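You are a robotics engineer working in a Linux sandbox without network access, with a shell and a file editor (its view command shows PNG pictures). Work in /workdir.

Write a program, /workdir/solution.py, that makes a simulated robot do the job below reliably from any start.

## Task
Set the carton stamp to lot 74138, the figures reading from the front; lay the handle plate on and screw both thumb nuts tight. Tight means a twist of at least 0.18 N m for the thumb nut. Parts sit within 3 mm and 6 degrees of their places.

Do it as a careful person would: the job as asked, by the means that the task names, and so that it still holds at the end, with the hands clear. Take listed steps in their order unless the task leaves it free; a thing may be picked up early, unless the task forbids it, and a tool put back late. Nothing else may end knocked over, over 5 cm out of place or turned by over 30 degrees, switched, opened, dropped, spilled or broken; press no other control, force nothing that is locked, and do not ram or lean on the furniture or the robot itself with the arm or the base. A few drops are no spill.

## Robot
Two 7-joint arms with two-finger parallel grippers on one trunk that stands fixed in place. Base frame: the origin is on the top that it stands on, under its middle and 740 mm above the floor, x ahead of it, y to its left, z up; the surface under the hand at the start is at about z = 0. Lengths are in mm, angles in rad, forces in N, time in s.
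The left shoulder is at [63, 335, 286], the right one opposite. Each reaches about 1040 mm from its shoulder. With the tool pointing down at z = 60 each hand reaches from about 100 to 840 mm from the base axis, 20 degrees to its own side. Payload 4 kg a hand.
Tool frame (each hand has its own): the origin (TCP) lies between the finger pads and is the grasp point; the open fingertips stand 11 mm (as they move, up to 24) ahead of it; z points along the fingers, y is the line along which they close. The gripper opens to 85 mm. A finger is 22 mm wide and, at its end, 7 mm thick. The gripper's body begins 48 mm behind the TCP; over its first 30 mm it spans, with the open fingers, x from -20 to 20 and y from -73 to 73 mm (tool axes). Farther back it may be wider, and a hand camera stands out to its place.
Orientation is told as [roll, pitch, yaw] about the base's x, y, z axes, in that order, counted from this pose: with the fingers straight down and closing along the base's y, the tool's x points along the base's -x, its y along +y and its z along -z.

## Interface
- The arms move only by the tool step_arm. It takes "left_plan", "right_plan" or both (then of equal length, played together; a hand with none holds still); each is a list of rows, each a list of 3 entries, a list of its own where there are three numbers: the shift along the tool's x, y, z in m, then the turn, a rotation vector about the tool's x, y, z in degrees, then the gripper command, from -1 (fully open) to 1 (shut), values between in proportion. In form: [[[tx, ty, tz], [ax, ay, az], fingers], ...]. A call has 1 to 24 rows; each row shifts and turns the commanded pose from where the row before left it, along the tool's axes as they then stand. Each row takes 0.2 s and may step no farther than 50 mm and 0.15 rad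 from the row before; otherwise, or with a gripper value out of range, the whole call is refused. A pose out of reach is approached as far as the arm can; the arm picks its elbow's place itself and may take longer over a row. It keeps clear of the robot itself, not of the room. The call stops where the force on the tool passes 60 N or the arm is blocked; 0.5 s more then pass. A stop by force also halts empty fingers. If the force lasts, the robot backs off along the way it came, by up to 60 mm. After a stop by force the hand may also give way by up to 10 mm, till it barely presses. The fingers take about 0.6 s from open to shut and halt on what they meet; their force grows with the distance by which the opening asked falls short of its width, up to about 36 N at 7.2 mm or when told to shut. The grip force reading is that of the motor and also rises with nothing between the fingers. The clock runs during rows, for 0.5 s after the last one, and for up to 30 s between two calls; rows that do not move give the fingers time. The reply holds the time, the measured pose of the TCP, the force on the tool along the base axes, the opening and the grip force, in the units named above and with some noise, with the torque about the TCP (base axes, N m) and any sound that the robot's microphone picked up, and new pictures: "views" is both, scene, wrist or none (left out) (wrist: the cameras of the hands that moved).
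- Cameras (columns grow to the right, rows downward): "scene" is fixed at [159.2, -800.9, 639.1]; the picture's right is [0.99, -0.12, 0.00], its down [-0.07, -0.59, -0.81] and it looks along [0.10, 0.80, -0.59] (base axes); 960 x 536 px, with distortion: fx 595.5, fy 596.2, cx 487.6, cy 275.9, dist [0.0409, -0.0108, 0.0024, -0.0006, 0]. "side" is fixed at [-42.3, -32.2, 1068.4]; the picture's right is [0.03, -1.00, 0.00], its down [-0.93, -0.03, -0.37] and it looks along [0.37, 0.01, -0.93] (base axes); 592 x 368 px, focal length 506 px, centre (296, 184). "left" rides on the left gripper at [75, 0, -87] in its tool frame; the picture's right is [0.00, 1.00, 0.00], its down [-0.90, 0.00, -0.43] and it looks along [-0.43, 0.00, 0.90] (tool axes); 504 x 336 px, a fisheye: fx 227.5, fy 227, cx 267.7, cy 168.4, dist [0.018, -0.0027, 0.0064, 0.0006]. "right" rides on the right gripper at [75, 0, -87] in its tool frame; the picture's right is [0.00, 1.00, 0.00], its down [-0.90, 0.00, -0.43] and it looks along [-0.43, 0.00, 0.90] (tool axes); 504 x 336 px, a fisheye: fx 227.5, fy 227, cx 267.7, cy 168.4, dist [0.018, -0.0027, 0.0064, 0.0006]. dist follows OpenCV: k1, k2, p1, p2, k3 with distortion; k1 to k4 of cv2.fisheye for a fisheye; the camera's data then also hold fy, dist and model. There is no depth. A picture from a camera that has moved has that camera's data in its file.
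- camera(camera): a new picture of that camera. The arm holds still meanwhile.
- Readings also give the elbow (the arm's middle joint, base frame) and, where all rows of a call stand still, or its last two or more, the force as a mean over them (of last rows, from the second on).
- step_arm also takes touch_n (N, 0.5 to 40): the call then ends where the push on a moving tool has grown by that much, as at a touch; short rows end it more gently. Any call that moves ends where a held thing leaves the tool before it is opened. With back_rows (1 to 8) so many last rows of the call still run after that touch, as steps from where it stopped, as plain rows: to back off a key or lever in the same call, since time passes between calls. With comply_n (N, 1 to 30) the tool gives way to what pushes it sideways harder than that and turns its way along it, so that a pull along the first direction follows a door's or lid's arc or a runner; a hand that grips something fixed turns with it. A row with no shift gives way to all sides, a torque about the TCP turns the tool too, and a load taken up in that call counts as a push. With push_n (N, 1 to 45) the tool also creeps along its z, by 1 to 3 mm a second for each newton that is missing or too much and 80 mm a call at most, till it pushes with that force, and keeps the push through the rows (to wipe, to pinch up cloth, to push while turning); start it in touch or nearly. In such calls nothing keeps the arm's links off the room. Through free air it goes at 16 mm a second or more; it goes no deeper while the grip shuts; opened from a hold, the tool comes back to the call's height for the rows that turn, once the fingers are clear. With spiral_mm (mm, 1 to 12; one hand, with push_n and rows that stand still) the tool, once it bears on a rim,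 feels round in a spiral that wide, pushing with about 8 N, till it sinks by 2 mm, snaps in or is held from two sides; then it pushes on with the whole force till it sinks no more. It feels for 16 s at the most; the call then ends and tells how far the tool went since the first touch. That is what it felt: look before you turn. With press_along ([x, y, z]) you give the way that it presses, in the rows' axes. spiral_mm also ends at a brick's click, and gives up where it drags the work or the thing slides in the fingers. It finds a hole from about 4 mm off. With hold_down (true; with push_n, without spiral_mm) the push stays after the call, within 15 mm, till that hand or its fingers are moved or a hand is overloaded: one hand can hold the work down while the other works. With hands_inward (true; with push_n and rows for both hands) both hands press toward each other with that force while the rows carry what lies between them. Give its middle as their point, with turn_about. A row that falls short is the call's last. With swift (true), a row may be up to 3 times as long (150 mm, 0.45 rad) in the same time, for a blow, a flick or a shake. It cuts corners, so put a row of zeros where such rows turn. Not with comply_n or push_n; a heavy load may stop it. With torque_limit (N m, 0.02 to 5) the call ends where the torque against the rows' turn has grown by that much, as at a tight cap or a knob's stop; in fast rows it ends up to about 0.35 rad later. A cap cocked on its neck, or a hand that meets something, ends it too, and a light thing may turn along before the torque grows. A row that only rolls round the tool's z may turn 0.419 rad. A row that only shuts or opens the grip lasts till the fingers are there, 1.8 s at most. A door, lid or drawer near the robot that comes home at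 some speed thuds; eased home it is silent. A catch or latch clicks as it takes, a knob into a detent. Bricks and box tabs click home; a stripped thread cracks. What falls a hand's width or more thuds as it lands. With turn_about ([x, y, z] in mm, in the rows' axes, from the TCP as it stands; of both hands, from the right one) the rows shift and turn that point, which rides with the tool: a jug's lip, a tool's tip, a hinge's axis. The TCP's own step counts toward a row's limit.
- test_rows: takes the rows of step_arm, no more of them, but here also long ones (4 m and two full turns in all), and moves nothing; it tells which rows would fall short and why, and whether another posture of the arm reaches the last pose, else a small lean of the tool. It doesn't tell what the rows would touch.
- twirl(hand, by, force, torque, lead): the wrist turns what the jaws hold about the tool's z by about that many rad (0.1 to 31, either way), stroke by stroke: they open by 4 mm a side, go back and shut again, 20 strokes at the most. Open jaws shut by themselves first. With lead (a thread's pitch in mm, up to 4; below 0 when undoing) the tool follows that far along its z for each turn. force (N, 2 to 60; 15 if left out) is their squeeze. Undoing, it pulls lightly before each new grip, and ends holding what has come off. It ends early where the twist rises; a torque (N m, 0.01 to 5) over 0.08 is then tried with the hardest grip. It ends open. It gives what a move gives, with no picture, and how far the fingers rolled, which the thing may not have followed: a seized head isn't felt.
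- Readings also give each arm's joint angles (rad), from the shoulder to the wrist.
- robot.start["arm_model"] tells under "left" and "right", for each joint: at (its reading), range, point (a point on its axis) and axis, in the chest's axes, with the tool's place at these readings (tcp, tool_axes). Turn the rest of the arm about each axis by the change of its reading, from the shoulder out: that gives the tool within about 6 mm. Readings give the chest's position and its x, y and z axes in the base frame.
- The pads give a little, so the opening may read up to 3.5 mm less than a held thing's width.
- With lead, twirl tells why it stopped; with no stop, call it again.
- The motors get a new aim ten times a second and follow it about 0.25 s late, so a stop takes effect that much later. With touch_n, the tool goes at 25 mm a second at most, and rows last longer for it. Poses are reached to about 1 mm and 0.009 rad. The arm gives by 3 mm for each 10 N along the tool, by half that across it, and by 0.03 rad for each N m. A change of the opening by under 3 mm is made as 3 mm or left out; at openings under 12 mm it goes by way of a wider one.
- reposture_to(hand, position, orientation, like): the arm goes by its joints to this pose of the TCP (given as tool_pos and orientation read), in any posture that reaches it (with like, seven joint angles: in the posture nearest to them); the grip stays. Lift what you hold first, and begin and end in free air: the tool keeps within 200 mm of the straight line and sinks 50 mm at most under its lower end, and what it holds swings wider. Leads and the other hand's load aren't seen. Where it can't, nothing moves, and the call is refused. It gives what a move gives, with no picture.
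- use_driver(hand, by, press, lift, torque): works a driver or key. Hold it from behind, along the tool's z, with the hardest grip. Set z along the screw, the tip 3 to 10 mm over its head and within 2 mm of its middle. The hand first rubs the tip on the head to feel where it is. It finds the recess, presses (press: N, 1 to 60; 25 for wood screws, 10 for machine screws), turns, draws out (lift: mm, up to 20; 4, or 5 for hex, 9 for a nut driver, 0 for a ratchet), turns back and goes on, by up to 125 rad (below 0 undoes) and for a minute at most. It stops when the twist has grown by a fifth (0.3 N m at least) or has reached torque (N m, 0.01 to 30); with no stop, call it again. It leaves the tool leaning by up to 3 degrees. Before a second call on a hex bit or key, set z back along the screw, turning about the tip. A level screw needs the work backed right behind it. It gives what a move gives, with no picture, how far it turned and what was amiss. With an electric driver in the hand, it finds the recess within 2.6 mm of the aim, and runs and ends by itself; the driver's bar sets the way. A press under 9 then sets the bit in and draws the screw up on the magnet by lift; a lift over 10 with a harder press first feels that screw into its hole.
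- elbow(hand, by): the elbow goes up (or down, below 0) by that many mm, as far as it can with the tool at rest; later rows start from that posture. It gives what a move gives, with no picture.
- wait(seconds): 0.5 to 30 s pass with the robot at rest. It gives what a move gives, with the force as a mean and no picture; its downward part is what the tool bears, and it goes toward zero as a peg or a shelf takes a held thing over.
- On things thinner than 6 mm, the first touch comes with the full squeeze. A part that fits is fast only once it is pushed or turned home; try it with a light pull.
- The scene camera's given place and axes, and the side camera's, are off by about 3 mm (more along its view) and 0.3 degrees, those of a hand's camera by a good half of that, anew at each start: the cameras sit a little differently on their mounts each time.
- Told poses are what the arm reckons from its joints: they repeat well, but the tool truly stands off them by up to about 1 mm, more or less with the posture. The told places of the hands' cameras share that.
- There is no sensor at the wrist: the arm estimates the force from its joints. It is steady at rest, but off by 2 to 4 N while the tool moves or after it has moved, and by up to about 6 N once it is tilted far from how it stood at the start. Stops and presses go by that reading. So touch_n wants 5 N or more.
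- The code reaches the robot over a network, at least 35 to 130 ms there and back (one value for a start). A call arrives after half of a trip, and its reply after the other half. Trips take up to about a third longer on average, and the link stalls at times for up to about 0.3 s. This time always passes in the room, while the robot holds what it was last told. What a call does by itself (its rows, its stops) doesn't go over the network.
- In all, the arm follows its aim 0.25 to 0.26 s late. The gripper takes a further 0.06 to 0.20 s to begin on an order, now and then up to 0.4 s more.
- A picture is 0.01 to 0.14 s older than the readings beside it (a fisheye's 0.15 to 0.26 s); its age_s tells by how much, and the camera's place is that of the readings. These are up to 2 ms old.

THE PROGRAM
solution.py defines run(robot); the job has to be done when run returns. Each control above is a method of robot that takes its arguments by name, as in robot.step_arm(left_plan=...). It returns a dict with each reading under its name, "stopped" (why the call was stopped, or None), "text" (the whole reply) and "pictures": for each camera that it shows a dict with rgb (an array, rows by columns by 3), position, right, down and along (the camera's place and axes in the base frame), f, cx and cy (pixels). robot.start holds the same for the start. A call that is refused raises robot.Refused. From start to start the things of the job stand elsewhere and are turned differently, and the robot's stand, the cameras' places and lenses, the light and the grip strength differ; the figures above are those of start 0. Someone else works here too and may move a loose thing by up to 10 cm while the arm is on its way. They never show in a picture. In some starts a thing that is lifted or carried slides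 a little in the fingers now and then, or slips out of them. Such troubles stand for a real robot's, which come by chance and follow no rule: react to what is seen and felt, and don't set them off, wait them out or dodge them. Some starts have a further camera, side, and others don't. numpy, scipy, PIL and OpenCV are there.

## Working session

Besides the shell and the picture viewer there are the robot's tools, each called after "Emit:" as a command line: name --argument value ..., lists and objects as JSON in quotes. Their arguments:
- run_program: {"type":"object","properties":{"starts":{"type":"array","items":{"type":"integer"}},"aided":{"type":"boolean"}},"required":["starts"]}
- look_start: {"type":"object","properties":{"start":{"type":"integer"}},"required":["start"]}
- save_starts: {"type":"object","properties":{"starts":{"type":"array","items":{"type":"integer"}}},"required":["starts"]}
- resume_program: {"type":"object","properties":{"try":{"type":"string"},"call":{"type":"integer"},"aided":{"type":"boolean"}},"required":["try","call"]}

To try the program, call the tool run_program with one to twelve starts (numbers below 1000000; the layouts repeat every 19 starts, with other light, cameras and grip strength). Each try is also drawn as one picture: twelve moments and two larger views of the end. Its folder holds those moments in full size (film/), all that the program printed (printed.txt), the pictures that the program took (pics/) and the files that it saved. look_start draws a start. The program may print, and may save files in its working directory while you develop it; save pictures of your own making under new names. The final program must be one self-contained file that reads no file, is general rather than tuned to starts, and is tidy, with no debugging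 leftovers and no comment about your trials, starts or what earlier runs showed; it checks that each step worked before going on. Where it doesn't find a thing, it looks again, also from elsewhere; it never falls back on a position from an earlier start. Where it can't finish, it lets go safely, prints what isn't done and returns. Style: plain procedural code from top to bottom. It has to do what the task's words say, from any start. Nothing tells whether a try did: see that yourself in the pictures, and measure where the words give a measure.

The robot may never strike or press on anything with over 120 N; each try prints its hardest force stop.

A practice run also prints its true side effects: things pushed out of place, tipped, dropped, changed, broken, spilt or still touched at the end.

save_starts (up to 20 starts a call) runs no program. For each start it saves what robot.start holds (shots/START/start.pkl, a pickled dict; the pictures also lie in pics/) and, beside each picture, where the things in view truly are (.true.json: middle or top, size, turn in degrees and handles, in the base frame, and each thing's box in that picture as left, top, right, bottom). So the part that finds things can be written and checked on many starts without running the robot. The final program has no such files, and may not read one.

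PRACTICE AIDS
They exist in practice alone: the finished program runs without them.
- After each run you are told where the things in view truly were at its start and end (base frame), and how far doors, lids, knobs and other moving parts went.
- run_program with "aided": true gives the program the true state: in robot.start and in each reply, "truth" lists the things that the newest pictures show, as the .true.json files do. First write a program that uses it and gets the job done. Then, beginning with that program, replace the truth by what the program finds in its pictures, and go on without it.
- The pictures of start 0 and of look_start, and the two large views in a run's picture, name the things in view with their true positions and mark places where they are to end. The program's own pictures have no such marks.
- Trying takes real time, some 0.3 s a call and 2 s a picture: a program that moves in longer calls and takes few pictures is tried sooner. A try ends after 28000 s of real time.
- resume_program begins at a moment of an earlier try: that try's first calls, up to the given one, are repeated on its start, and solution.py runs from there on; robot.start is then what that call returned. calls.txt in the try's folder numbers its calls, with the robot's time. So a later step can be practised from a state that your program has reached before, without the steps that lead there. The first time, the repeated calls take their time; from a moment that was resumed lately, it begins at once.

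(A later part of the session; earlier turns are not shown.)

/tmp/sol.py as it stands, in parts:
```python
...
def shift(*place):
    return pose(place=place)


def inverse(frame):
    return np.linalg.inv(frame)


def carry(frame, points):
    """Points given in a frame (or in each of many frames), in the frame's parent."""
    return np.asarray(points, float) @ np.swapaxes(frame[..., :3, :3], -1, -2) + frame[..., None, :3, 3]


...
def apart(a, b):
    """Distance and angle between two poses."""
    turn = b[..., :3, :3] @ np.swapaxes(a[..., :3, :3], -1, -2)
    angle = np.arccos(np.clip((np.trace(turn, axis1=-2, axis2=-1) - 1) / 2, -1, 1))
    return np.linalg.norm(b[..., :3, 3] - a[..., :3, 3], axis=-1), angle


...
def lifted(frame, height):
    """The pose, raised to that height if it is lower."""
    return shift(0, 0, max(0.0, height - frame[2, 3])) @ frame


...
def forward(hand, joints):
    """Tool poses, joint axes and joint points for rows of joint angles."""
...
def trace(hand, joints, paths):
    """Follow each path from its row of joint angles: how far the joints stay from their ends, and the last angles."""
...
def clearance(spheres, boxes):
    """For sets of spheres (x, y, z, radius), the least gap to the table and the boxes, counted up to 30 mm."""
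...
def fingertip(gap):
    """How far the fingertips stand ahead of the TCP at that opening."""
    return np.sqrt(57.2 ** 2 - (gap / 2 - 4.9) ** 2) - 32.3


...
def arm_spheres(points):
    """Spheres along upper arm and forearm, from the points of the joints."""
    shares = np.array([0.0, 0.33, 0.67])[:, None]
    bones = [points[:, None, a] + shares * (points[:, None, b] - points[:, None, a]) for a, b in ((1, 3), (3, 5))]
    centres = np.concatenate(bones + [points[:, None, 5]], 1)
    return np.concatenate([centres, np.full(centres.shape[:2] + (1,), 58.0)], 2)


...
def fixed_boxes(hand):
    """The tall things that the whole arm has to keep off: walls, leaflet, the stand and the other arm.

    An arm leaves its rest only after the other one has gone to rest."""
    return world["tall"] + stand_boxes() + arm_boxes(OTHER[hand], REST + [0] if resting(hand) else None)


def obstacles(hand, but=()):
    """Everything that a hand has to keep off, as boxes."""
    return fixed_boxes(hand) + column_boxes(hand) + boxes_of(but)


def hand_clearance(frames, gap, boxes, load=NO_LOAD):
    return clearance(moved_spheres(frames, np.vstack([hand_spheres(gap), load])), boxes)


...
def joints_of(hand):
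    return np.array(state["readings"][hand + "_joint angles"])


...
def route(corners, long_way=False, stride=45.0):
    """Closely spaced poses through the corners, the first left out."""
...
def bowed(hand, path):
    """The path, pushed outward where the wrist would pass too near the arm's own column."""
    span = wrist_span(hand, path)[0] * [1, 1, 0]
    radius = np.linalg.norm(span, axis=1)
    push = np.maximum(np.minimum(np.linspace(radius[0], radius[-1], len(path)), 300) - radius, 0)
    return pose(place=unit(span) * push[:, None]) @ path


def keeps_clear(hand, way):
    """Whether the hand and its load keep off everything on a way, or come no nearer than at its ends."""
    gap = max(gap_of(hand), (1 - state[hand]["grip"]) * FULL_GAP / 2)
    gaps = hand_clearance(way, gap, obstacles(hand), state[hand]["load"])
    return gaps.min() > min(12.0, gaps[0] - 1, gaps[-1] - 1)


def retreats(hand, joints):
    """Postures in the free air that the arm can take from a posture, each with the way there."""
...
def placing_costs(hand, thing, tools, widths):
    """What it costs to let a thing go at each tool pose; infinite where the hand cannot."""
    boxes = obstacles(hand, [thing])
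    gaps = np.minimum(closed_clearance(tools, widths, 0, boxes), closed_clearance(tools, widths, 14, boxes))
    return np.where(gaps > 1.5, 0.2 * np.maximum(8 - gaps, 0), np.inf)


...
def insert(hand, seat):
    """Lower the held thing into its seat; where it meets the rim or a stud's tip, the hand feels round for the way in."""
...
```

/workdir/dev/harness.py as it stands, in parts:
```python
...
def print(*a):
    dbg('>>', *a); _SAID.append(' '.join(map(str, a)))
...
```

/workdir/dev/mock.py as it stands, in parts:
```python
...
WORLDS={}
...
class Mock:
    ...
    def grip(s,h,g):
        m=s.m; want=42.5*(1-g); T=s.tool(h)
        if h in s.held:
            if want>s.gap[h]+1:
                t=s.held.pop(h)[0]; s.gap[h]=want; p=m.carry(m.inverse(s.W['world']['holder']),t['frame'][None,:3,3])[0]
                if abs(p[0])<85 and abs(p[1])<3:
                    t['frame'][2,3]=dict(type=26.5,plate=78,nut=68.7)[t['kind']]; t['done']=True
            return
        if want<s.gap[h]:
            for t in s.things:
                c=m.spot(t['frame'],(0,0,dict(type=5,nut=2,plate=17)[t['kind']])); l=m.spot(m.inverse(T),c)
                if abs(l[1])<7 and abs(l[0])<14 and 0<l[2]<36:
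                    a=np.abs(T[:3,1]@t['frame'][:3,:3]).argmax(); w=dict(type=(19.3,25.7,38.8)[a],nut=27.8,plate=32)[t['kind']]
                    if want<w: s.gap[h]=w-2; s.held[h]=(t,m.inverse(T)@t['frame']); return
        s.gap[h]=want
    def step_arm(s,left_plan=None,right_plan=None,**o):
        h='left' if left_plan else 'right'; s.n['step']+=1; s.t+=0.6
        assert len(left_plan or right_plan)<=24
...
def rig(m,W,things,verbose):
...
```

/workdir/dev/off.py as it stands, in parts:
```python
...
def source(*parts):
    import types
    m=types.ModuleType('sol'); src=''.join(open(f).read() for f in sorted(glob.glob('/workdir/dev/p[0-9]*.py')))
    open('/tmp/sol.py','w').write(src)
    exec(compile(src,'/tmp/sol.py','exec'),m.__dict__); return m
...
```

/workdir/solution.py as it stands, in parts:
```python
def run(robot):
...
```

```bash
cd /workdir; python3 - <<'EOF'
p='dev/mock.py'; s=open(p).read()
a=s.index("            for t in s.things:\n                c=m.spot"); b=s.index("        s.gap[h]=want\n    def step_arm")
s=s[:a]+'''            for t in s.things:
                if np.linalg.norm(t['frame'][:3,3]-T[:3,3])>70: continue
                P=m.carry(m.inverse(T)@t['frame'],np.vstack([m.SHAPES[t['kind']]['edges'][:,:3],m.SHAPES[t['kind']]['patches'][:,:3]]))
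                P=P[(np.abs(P[:,0])<11)&(P[:,2]<m.fingertip(25))&(P[:,2]>-15)&(np.abs(P[:,1])<s.gap[h]/2+1)]
                if len(P)>3:
                    w=np.ptp(P[:,1])
                    if want<w: s.gap[h]=w; s.held[h]=(t,m.inverse(T)@t['frame']); return
'''+s[b:]
open(p,'w').write(s)
EOF
export OMP_NUM_THREADS=1; (python3 dev/mock.py -v 9 > /tmp/m0.txt 2>&1 & python3 dev/mock.py -v 7 > /tmp/m1.txt 2>&1; wait); grep -v "in hand\|agree\|holder\|DEPTH" /tmp/m0.txt | head -40 | cut -c1-200;  grep -v "in hand\|agree\|holder\|DEPTH" /tmp/m1.txt | head -50 | cut -c1-200
```

```text
   stock plate [ 331.73 -352.31   49.95] 0 None 1 True
   stock nut [ 256.98 -252.44   15.47] 0 None 1 True
   stock nut [ 365.52 -207.32   15.48] 0 None 1 True
   stock type [249.3 159.5  27.4] 0 8 1 True
   stock type [247.1  209.54  30.57] 0 3 1 True
   stock type [411.09 246.11  12.92] 90 None 1 True
   >> the right arm finds no way to another posture
   stock type [205.   302.74  12.86] 90 None 1 True
   stock type [244.27 309.25  30.64] 0 1 1 True
   stock type [314. 312.  31.] 0 0 1 True
   stock type [246. 259.  31.] 0 0 1 True
   stock type [319. 162.  31.] 0 0 1 True
   direct type 8 left 1.2 45.7
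   direct type 3 right 2.1 45.7
   direct type 1 right 0.5 45.7
   staging type left 2.8 39.3 19.3 [440.  260.   19.4] 0.0 [30. 60.]
   direct type 4 left 1.1 45.7
   staging type right 7.6 58.8 38.8 [160.    80.    12.85] 90.0 [0. 0.]
   staging type right 4.4 39.3 19.3 [160.    80.    12.85] 90.0 [15. 15.]
   staging type right 3.7 39.3 19.3 [160.    80.    12.85] 90.0 [0. 0.]
   staging type right 3.5 39.3 19.3 [160.    20.    12.85] 90.0 [0. 0.]
   staging type right 4.8 39.3 19.3 [160.    60.    12.85] 90.0 [0. 0.]
   staging type right 4.1 39.3 19.3 [160.     0.    12.85] 90.0 [0. 0.]
   staging type right 4.8 39.3 19.3 [160.     0.    12.85] 90.0 [0. 0.]
   staging type right 5.5 39.3 19.3 [160.     0.    12.85] 90.0 [0. 0.]
   staging type right 4.9 39.3 19.3 [160.    40.    12.85] 90.0 [15. 15.]
   staging type right 4.2 39.3 19.3 [180.    20.    12.85] 90.0 [0. 0.]
   staging type right 5.3 39.3 19.3 [180.   -80.    12.85] 90.0 [15. 15.]
   staging type right 4.9 39.3 19.3 [180.   -20.    12.85] 90.0 [0. 0.]
   staging type right 6.7 39.3 19.3 [160.    60.    12.85] 90.0 [15. 15.]
   staging type right 5.8 39.3 19.3 [160.    60.    12.85] 90.0 [0. 0.]
   staging type right 6.2 39.3 19.3 [160.    60.    12.85] 90.0 [0. 0.]
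   staging type left 6.3 39.3 19.3 [160.     0.    12.85] 90.0 [15. 15.]
   staging type left 6.9 39.3 19.3 [ 160.   -100.     12.85] 90.0 [0. 0.]
   >> a type is missing; looking over the table again
   stock type [ 160.   -100.     12.35] 90 None 1 True
   stock type [314. 312.  31.] 0 0 1 True
   stock type [246. 259.  31.] 0 0 1 True
   stock type [319. 162.  31.] 0 0 1 True
   staging type left 3.0 39.3 19.3 [ 160.  -100.    19.4] 0.0 [45. 45.]
   stock plate [ 405.85 -254.37   50.04] 0 None 1 True
   stock nut [ 248.65 -317.7     7.52] 0 None 1 True
   stock nut [ 296.6  -187.7    15.52] 0 None 1 True
   stock type [206.92 162.76   9.66] 90 None 1 True
   stock type [208.25 242.86   9.68] 90 None 1 True
   stock type [480.97 254.73  19.4 ] 180 None 1 True
   stock type [368.01 309.94  30.61] 0 7 1 True
   stock type [297.95 359.9   30.57] 0 1 1 True
   stock type [368. 360.  31.] 0 0 1 True
   stock type [298. 310.  31.] 0 0 1 True
   stock type [368. 210.  31.] 0 0 1 True
   direct type 7 right 0.8 45.7
   >> the right hand cannot bring the type where it is wanted
   staging type right 0.4 39.3 19.3 [220.  -40.   19.4] 0.0 [15. 15.]
   direct type 1 right 0.7 45.7
   staging type right 1.7 45.7 25.7 [160.    0.   19.4] 0.0 [30. 60.]
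   direct type 8 right 1.3 45.7
   staging type right 4.2 45.7 25.7 [140.  100.   19.4] 0.0 [45. 45.]
   >> the right arm finds no way to another posture
   staging type right 7.5 35.2 15.2 [220.   -40.    12.85] 90.0 [60. 30.]
   staging type right 3.5 39.3 19.3 [220.   -40.    12.85] 90.0 [0. 0.]
   direct type 7 right 1.1 45.7
   staging type right 3.8 39.3 19.3 [220.    20.    12.85] 90.0 [0. 0.]
   staging type right 3.5 39.3 19.3 [220.    20.    12.85] 90.0 [0. 0.]
   staging type right 4.7 45.7 25.7 [220.  120.   19.4] 0.0 [45. 45.]
   direct type 3 right 1.9 45.7
   staging type right 4.7 39.3 19.3 [220.   -20.    12.85] 90.0 [0. 0.]
   staging type left 3.9 39.3 19.3 [160.    0.   19.4] 0.0 [30. 60.]
   staging type left 0.3 45.7 25.7 [200.    0.   19.4] 0.0 [15. 15.]
   direct type 4 left 2.9 45.7
   direct plate None left 0.1 52.0
   direct nut None left 0.5 47.8
   nut rise 7.5
   nut rise 0.44999999999999574
   direct nut None left 0.5 47.8
   nut rise 0.44999999999999574
   nut rise 7.5
   nut rise 0.44999999999999574
   nut rise 0.44999999999999574
   nut rise 0.44999999999999574
   nut rise 0.44999999999999574
   plate slope 0.00349101855235731 [347.91  31.55  78.  ]
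   >> The stamp is set to lot 74138, with both nuts tight.
7 ran done 8 sim929 cpu32 {'swing': 7, 'snap': 140, 'step': 317} ['HIT-51.9@[450. 541. 330.]', 'HIT-33.9@[441. 522. 330.]', 'HIT-14.8@[432. 504. 330.]', 'the right hand cannot bring the type where it 
```

```bash
cd /workdir; cat > /tmp/t12.py <<'EOF'
import sys; sys.path.insert(0,'dev')
from mock import *
import itertools
s=int(sys.argv[1]); m=source(); W=WORLDS[s]; things=copy.deepcopy(W['things']); R=rig(m,W,things,False)
class Stop(BaseException): pass
_c=m.carry_to; _w=m.way_to; _r=m.repose
def why(hand,path):
    here=m.state[hand]['aim']; print(' joints',m.joints_of(hand),'from',here[:3,3],'to',path[0][:3,3],path[-1][:3,3],'turn',m.apart(here,path[0])[1])
    for lw,h in itertools.product((False,True),(0,160,320)):
        up,over=m.lifted(here,h),m.lifted(path[0],h)
        across=m.bowed(hand,np.concatenate([[up],m.route([up,over],lw)]))
        way=np.concatenate([[here],m.route([here,up]),across[1:],m.route([over,path[0]])]); whole=np.concatenate([way,m.route(path)])
        mg,q=m.trace(hand,m.joints_of(hand)[None],whole[None])
        print('  ',lw,h,m.keeps_clear(hand,way),mg,q)
def carry_to(hand,goals,costs):
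    try: return _c(hand,goals,costs)
    except m.Trouble:
        t=m.state[hand]['thing']; tools=goals@m.inverse(t['held']); print('CARRY',hand,t['kind'],len(goals),m.placing_costs(hand,t,tools[:2],np.full(len(tools[:2]),t['width'])))
        why(hand,np.array([m.shift(0,0,25)@tools[0],m.shift(0,0,-20)@tools[0]])); raise
def repose(hand,joints):
    try: return _r(hand,joints)
    except m.Trouble:
        q=m.joints_of(hand); A,B=m.retreats(hand,q),m.retreats(hand,joints)
        print('REPOSE',hand,q,m.forward(hand,q)[0][0][:3,3],'->',joints,m.forward(hand,joints)[0][0][:3,3],len(A),len(B),'other',m.joints_of(m.OTHER[hand]))
        for (a,_),(b,_) in list(itertools.product(A,B))[-2:]:
            tools,_,pts=m.forward(hand,np.linspace(a,b,40)); g=m.hand_clearance(tools,85,m.obstacles(hand))
            print('   ',a,b,round(g.min()),tools[g.argmin(),:3,3],round(tools[:,2,3].min()),round(m.clearance(m.arm_spheres(pts)[:,3:],m.fixed_boxes(hand)).min()))
        raise
m.carry_to=carry_to; m.repose=repose
m.run(R); print(list(dict.fromkeys(R.notes)))
EOF
export OMP_NUM_THREADS=1; ( (for s in 7 0 6 14; do python3 /tmp/t12.py $s; done) > /tmp/m0.txt 2>&1 & (for s in 2 4; do python3 /tmp/t12.py $s | head -40; done) > /tmp/m1.txt 2>&1; wait); cat /tmp/m0.txt /tmp/m1.txt | tr -s ' ' | cut -c1-260 | head -120
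```

```text
CARRY right type 1 [0.]
 joints [ 1.08 1.24 -0.3 0.36 0.28 1.56 0.39] from [368.01 309.94 112.56] to [347.98 73.56 106.35] [347.98 73.56 61.35] turn 0.003863271175543334
 False 0 False [0.32] [[ 0.75 0.76 -0.32 1.65 0.32 0.78 0.36]]
 False 160 True [-1.] [[ 0.73 0.76 -0.34 1.65 0.34 0.79 0.34]]
 False 320 True [-1.] [[ 1.16 2.05 -0.34 -1.67 0.66 2.64 1.16]]
 True 0 False [0.32] [[ 0.75 0.76 -0.32 1.65 0.32 0.78 0.36]]
 True 160 True [-1.] [[ 0.73 0.76 -0.34 1.65 0.34 0.79 0.34]]
 True 320 True [-1.] [[ 1.16 2.05 -0.34 -1.67 0.66 2.64 1.16]]
REPOSE right [ 0.9 0.47 0.17 2.11 -0.14 0.58 -0.62] [318.16 -79.56 87.05] -> [ 1.47 0.94 -0.44 1.62 1.37 1.17 0.74] [185.01 235.85 79.01] 4 2 other [ 0. -0.25 0. 0.9 0. 1.2 -2. ]
 [ 0.92 0.13 0.27 1.65 -0.03 1.37 -0.65] [ 1.44 0.79 -0.49 1.58 1.26 1.25 0.92] -10 [185.01 235.85 170. ] 170 30
 [ 0.92 0.13 0.27 1.65 -0.03 1.37 -0.65] [ 1.42 0.67 -0.54 1.48 1.16 1.35 1.12] -21 [185.01 235.85 260. ] 260 30
['HIT-51.9@[450. 541. 305.]', 'HIT-51.9@[450. 541. 330.]', 'HIT-33.9@[441. 522. 330.]', 'HIT-14.8@[432. 504. 330.]', 'the right hand cannot bring the type where it is wanted', 'the right arm finds no way to another posture', 'The stamp is set to lot 74138, wit
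REPOSE left [ 1.26 0.48 0.22 2.18 -0.21 0.5 -2.97] [217.12 24.99 71.74] -> [ 0.26 0.62 0.61 2.23 -1.4 0.86 -0.63] [469.27 258.58 81.14] 0 4 other [ 0. -0.25 0. 0.9 0. 1.2 -1.55]
['the left arm finds no way to another posture', 'The stamp is set to lot 74138, with both nuts tight.']
REPOSE left [-0.26 0.39 -0.7 1.4 0.25 1.45 2.7 ] [487.27 237.3 329.3 ] -> [-0.04 -0.08 -0.13 1.86 -0.01 1.36 -1.66] [330. 300. 330.] 0 4 other [ 0.06 -0.06 0.65 1.83 0.04 1.36 -0.99]
REPOSE left [-0.26 0.39 -0.7 1.4 0.25 1.45 2.7 ] [487.27 237.3 329.3 ] -> [-0.47 -0.23 -0.89 1.89 -0.18 1.4 -1.95] [250. 170. 330.] 0 3 other [ 0.06 -0.06 0.65 1.83 0.04 1.36 -0.99]
REPOSE left [-0.26 0.39 -0.7 1.4 0.25 1.45 2.7 ] [487.27 237.3 329.3 ] -> [ 0.77 0.29 0.05 1.44 -0.02 1.41 -2.29] [380. 40. 330.] 0 4 other [ 0.06 -0.06 0.65 1.83 0.04 1.36 -0.99]
['the left arm finds no way to another posture', 'The stamp is set to lot 74138, with both nuts tight.']
REPOSE left [-0.33 0.31 -0.96 1.53 0.26 1.44 2.5 ] [420.86 186.71 338.07] -> [-0.04 -0.08 -0.13 1.86 -0.01 1.36 -1.66] [330. 300. 330.] 0 4 other [-0.08 -0.05 0.52 1.83 0.03 1.36 -0.98]
REPOSE left [-0.33 0.31 -0.96 1.53 0.26 1.44 2.5 ] [420.86 186.71 338.07] -> [-0.47 -0.23 -0.89 1.89 -0.18 1.4 -1.95] [250. 170. 330.] 0 3 other [-0.08 -0.05 0.52 1.83 0.03 1.36 -0.98]
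REPOSE left [-0.33 0.31 -0.96 1.53 0.26 1.44 2.5 ] [420.86 186.71 338.07] -> [ 0.77 0.29 0.05 1.44 -0.02 1.41 -2.29] [380. 40. 330.] 0 4 other [-0.08 -0.05 0.52 1.83 0.03 1.36 -0.98]
['the left arm finds no way to another posture', 'HIT-0.8@[344. -63. 91.]', 'HIT-0.7@[350. -22. 92.]', 'The stamp is set to lot 74138, with both nuts tight.']
REPOSE right [ 1.38 0.69 -0.02 1.81 0.02 0.64 0.16] [140. 119.19 48.09] -> [ 1.36 0.9 -0.04 1.52 -0.54 -0.07 0.55] [197.42 413.25 95.82] 4 2 other [ 0. -0.25 0. 0.9 0. 1.2 0.36]
 [ 0.86 0.13 0.2 1.65 -0.03 1.37 0.92] [ 1.46 0.77 0.13 1.49 -0.58 0.12 0.52] -6 [197.41 413.25 170. ] 170 30
 [ 0.86 0.13 0.2 1.65 -0.03 1.37 0.92] [ 1.58 0.66 0.33 1.39 -0.55 0.36 0.42] -7 [197.42 413.24 260. ] 260 30
CARRY right plate 2 [0. 0.]
 joints [ 0.47 0.63 0.31 1.69 -0.24 0.85 -2.16] from [ 520. -200. 107.31] to [246.63 -19.82 153.81] [246.63 -19.82 108.81] turn 2.0938852712726637
 False 0 False [0.46] [[ 0.83 0.44 -0.26 2.07 0.18 0.65 -1.21]]
 False 160 False [0.46] [[ 0.85 0.44 -0.24 2.07 0.16 0.65 -1.19]]
 False 320 False [0.46] [[ 0.92 0.43 -0.14 2.07 0.1 0.65 -1.13]]
 True 0 False [-1.] [[ 1.92 0.91 1.49 2.1 -1.01 1.19 -6.24]]
 True 160 False [-1.] [[ 1.91 0.85 1.42 2.1 -0.97 1.13 -6.28]]
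 True 320 True [-4.09] [[ 1.56 0.49 0.72 2.09 -0.49 0.73 -6.8 ]]
REPOSE right [ 0.2 0.43 -0.48 2. 0.69 0.94 0.98] [ 425.89 -224.03 157.26] -> [ 0.63 0.67 0.55 1.7 2.71 -0.9 1.15] [ 520. -200. 107.31] 4 3 other [ 0. -0.25 0. 0.9 0. 1.2 0.36]
 [ 0.44 0.28 -0.68 1.58 0.46 1.55 0.92] [ 0.68 0.48 0.64 1.46 2.85 -1.29 1.03] -64 [663.66 44.14 383.33] 260 30
 [ 0.44 0.28 -0.68 1.58 0.46 1.55 0.92] [ 0.94 0.32 0.65 1.69 2.93 -1.2 0.81] -24 [635. 79.93 473.46] 260 30
REPOSE right [ 0.2 0.43 -0.48 2. 0.69 0.94 0.98] [ 425.89 -224.03 157.26] -> [ 0.63 0.67 0.55 1.7 2.71 -0.9 1.15] [ 520. -200. 107.31] 4 3 other [ 0. -0.25 0. 0.9 0. 1.2 0.36]
 [ 0.44 0.28 -0.68 1.58 0.46 1.55 0.92] [ 0.68 0.48 0.64 1.46 2.85 -1.29 1.03] -64 [663.66 44.14 383.33] 260 30
 [ 0.44 0.28 -0.68 1.58 0.46 1.55 0.92] [ 0.94 0.32 0.65 1.69 2.93 -1.2 0.81] -24 [635. 79.93 473.46] 260 30
REPOSE right [ 0.2 0.43 -0.48 2. 0.69 0.94 0.98] [ 425.89 -224.03 157.26] -> [ 0.63 0.67 0.55 1.7 2.71 -0.9 1.15] [ 520. -200. 107.31] 4 3 other [ 0. -0.25 0. 0.9 0. 1.2 0.36]
 [ 0.44 0.28 -0.68 1.58 0.46 1.55 0.92] [ 0.68 0.48 0.64 1.46 2.85 -1.29 1.03] -64 [663.66 44.14 383.33] 260 30
 [ 0.44 0.28 -0.68 1.58 0.46 1.55 0.92] [ 0.94 0.32 0.65 1.69 2.93 -1.2 0.81] -24 [635. 79.93 473.46] 260 30
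REPOSE left [ 0. -0.25 0. 0.9 0. 1.2 0.36] [443.8 328.59 858.69] -> [ 0.86 1.18 0.02 0.49 -0.02 1.48 1.25] [ 520. -200. 107.31] 1 1 other [ 0. -0.25 0. 0.9 0. 1.2 0.98]
 [ 0. -0.25 0. 0.9 0. 1.2 0.36] [ 0.86 1.18 0.02 0.29 -0.02 1.68 1.24] -64 [652.79 19.55 521.36] 170 30
CARRY right plate 2 [0. 0.]
 joints [ 0.95 0.92 1.2 1.71 -0.92 1.19 -1.58] from [ 520. -200. 107.31] to [246.63 -19.82 153.81] [246.63 -19.82 108.81] turn 2.093885271272574
 False 0 False [0.44] [[ 1.63 0.52 0.83 2.09 -0.56 0.76 -0.44]]
 False 160 False [0.44] [[ 1.62 0.52 0.82 2.09 -0.56 0.76 -0.45]]
 False 320 False [0.4] [[ 1.64 0.53 0.85 2.09 -0.57 0.77 -0.43]]
 True 0 False [-1.] [[ 1.82 1.51 2.06 2.1 -1.25 1.96 -5.92]]
 True 160 False [-1.] [[ 1.78 1.58 2.14 2.1 -1.27 2.06 -5.9 ]]
 True 320 True [-1.] [[ 1.44 1.92 2.68 2.09 -1.3 2.69 -5.69]]
REPOSE right [0.86 0.39 0.4 2.02 0.29 0.77 1.39] [ 425.89 -224.03 157.26] -> [ 0.63 0.67 0.55 1.7 2.71 -0.9 1.15] [ 520. -200. 107.31] 4 3 other [ 0. -0.25 0. 0.9 0. 1.2 1.82]
 [1.16 0.21 0.26 1.61 0.27 1.47 1.14] [ 0.68 0.48 0.64 1.46 2.85 -1.29 1.03] -64 [700.2 38.55 505.1 ] 260 30
 [1.16 0.21 0.26 1.61 0.27 1.47 1.14] [ 0.94 0.32 0.65 1.69 2.93 -1.2 0.81] -29 [640.46 51.49 504.32] 260 30
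REPOSE right [0.86 0.39 0.4 2.02 0.29 0.77 1.39] [ 425.89 -224.03 157.26] -> [ 0.63 0.67 0.55 1.7 2.71 -0.9 1.15] [ 520. -200. 107.31] 4 3 other [ 0. -0.25 0. 0.9 0. 1.2 1.82]
 [1.16 0.21 0.26 1.61 0.27 1.47 1.14] [ 0.68 0.48 0.64 1.46 2.85 -1.29 1.03] -64 [700.2 38.55 505.1 ] 260 30
 [1.16 0.21 0.26 1.61 0.27 1.47 1.14] [ 0.94 0.32 0.65 1.69 2.93 -1.2 0.81] -29 [640.46 51.49 504.32] 260 30
REPOSE right [0.86 0.39 0.4 2.02 0.29 0.77 1.39] [ 425.89 -224.03 157.26] -> [ 0.63 0.67 0.55 1.7 2.71 -0.9 1.15] [ 520. -200. 107.31] 4 3 other [ 0. -0.25 0. 0.9 0. 1.2 1.82]
 [1.16 0.21 0.26 1.61 0.27 1.47 1.14] [ 0.68 0.48 0.64 1.46 2.85 -1.29 1.03] -64 [700.2 38.55 505.1 ] 260 30
 [1.16 0.21 0.26 1.61 0.27 1.47 1.14] [ 0.94 0.32 0.65 1.69 2.93 -1.2 0.81] -29 [640.46 51.49 504.32] 260 30
REPOSE right [0.86 0.39 0.4 2.02 0.29 0.77 1.39] [ 425.89 -224.03 157.26] -> [ 0.63 0.67 0.55 1.7 2.71 -0.9 1.15] [ 520. -200. 107.31] 4 3 other [ 0. -0.25 0. 0.9 0. 1.2 1.82]
REPOSE right [ 1.21 1.11 -0.39 0.8 -2.78 -1.28 -2.54] [217.69 320.86 74.55] -> [ 1.47 0.95 0.43 1.22 -0.7 1.26 -0.88] [136.23 242.88 80.99] 2 1 other [ 0. -0.25 0. 0.9 0. 1.2 -2. ]
 [ 1.22 1.04 -0.4 0.64 -2.8 -1.5 -2.51] [ 1.47 0.84 0.46 1.13 -0.66 1.43 -0.97] -50 [281.28 586.43 373.4 ] 170 30
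 [ 1.28 1.06 -0.39 0.29 -2.8 -1.81 -2.44] [ 1.47 0.84 0.46 1.13 -0.66 1.43 -0.97] -50 [355.94 573.27 458.78] 170 30
REPOSE right [ 1.21 1.11 -0.39 0.8 -2.78 -1.28 -2.54] [217.69 320.86 74.55] -> [ 0. -0.25 0. 0.9 0. 1.2 -2. ] [ 443.64 -328.79 858.49] 2 1 other [ 0. -0.25 0. 0.9 0. 1.2 -2. ]
 [ 1.22 1.04 -0.4 0.64 -2.8 -1.5 -2.51] [ 0. -0.25 0. 0.9 0. 1.2 -2. ] -50 [665.57 180.66 821.16] 170 30
 [ 1.28 1.06 -0.39 0.29 -2.8 -1.81 -2.44] [ 0. -0.25 0. 0.9 0. 1.2 -2. ] -50 [663.61 111.4 904.39] 260 30
REPOSE right [ 1.32 1.08 -0.02 0.81 0.02 1.25 0.75] [217.69 320.86 74.55] -> [ 1.25 0.92 -0.03 1.21 -0.35 1.14 -1.1 ] [136.23 242.88 80.99] 2 1 other [ 0. -0.25 0. 0.9 0. 1.2 -2. ]
 [ 1.32 1.01 -0.02 0.65 0.02 1.48 0.76] [ 1.25 0.82 -0.02 1.12 -0.33 1.33 -1.16] 3 [169.81 275.49 166.27] 166 30
 [ 1.33 1.04 -0.02 0.3 0.01 1.8 0.76] [ 1.25 0.82 -0.02 1.12 -0.33 1.33 -1.16] 4 [136.23 242.87 170. ] 170 30
['the right arm finds no way to another posture', 'no camera can be brought to look there', 'The stamp is set to lot 74138, with both nuts tight.']
```

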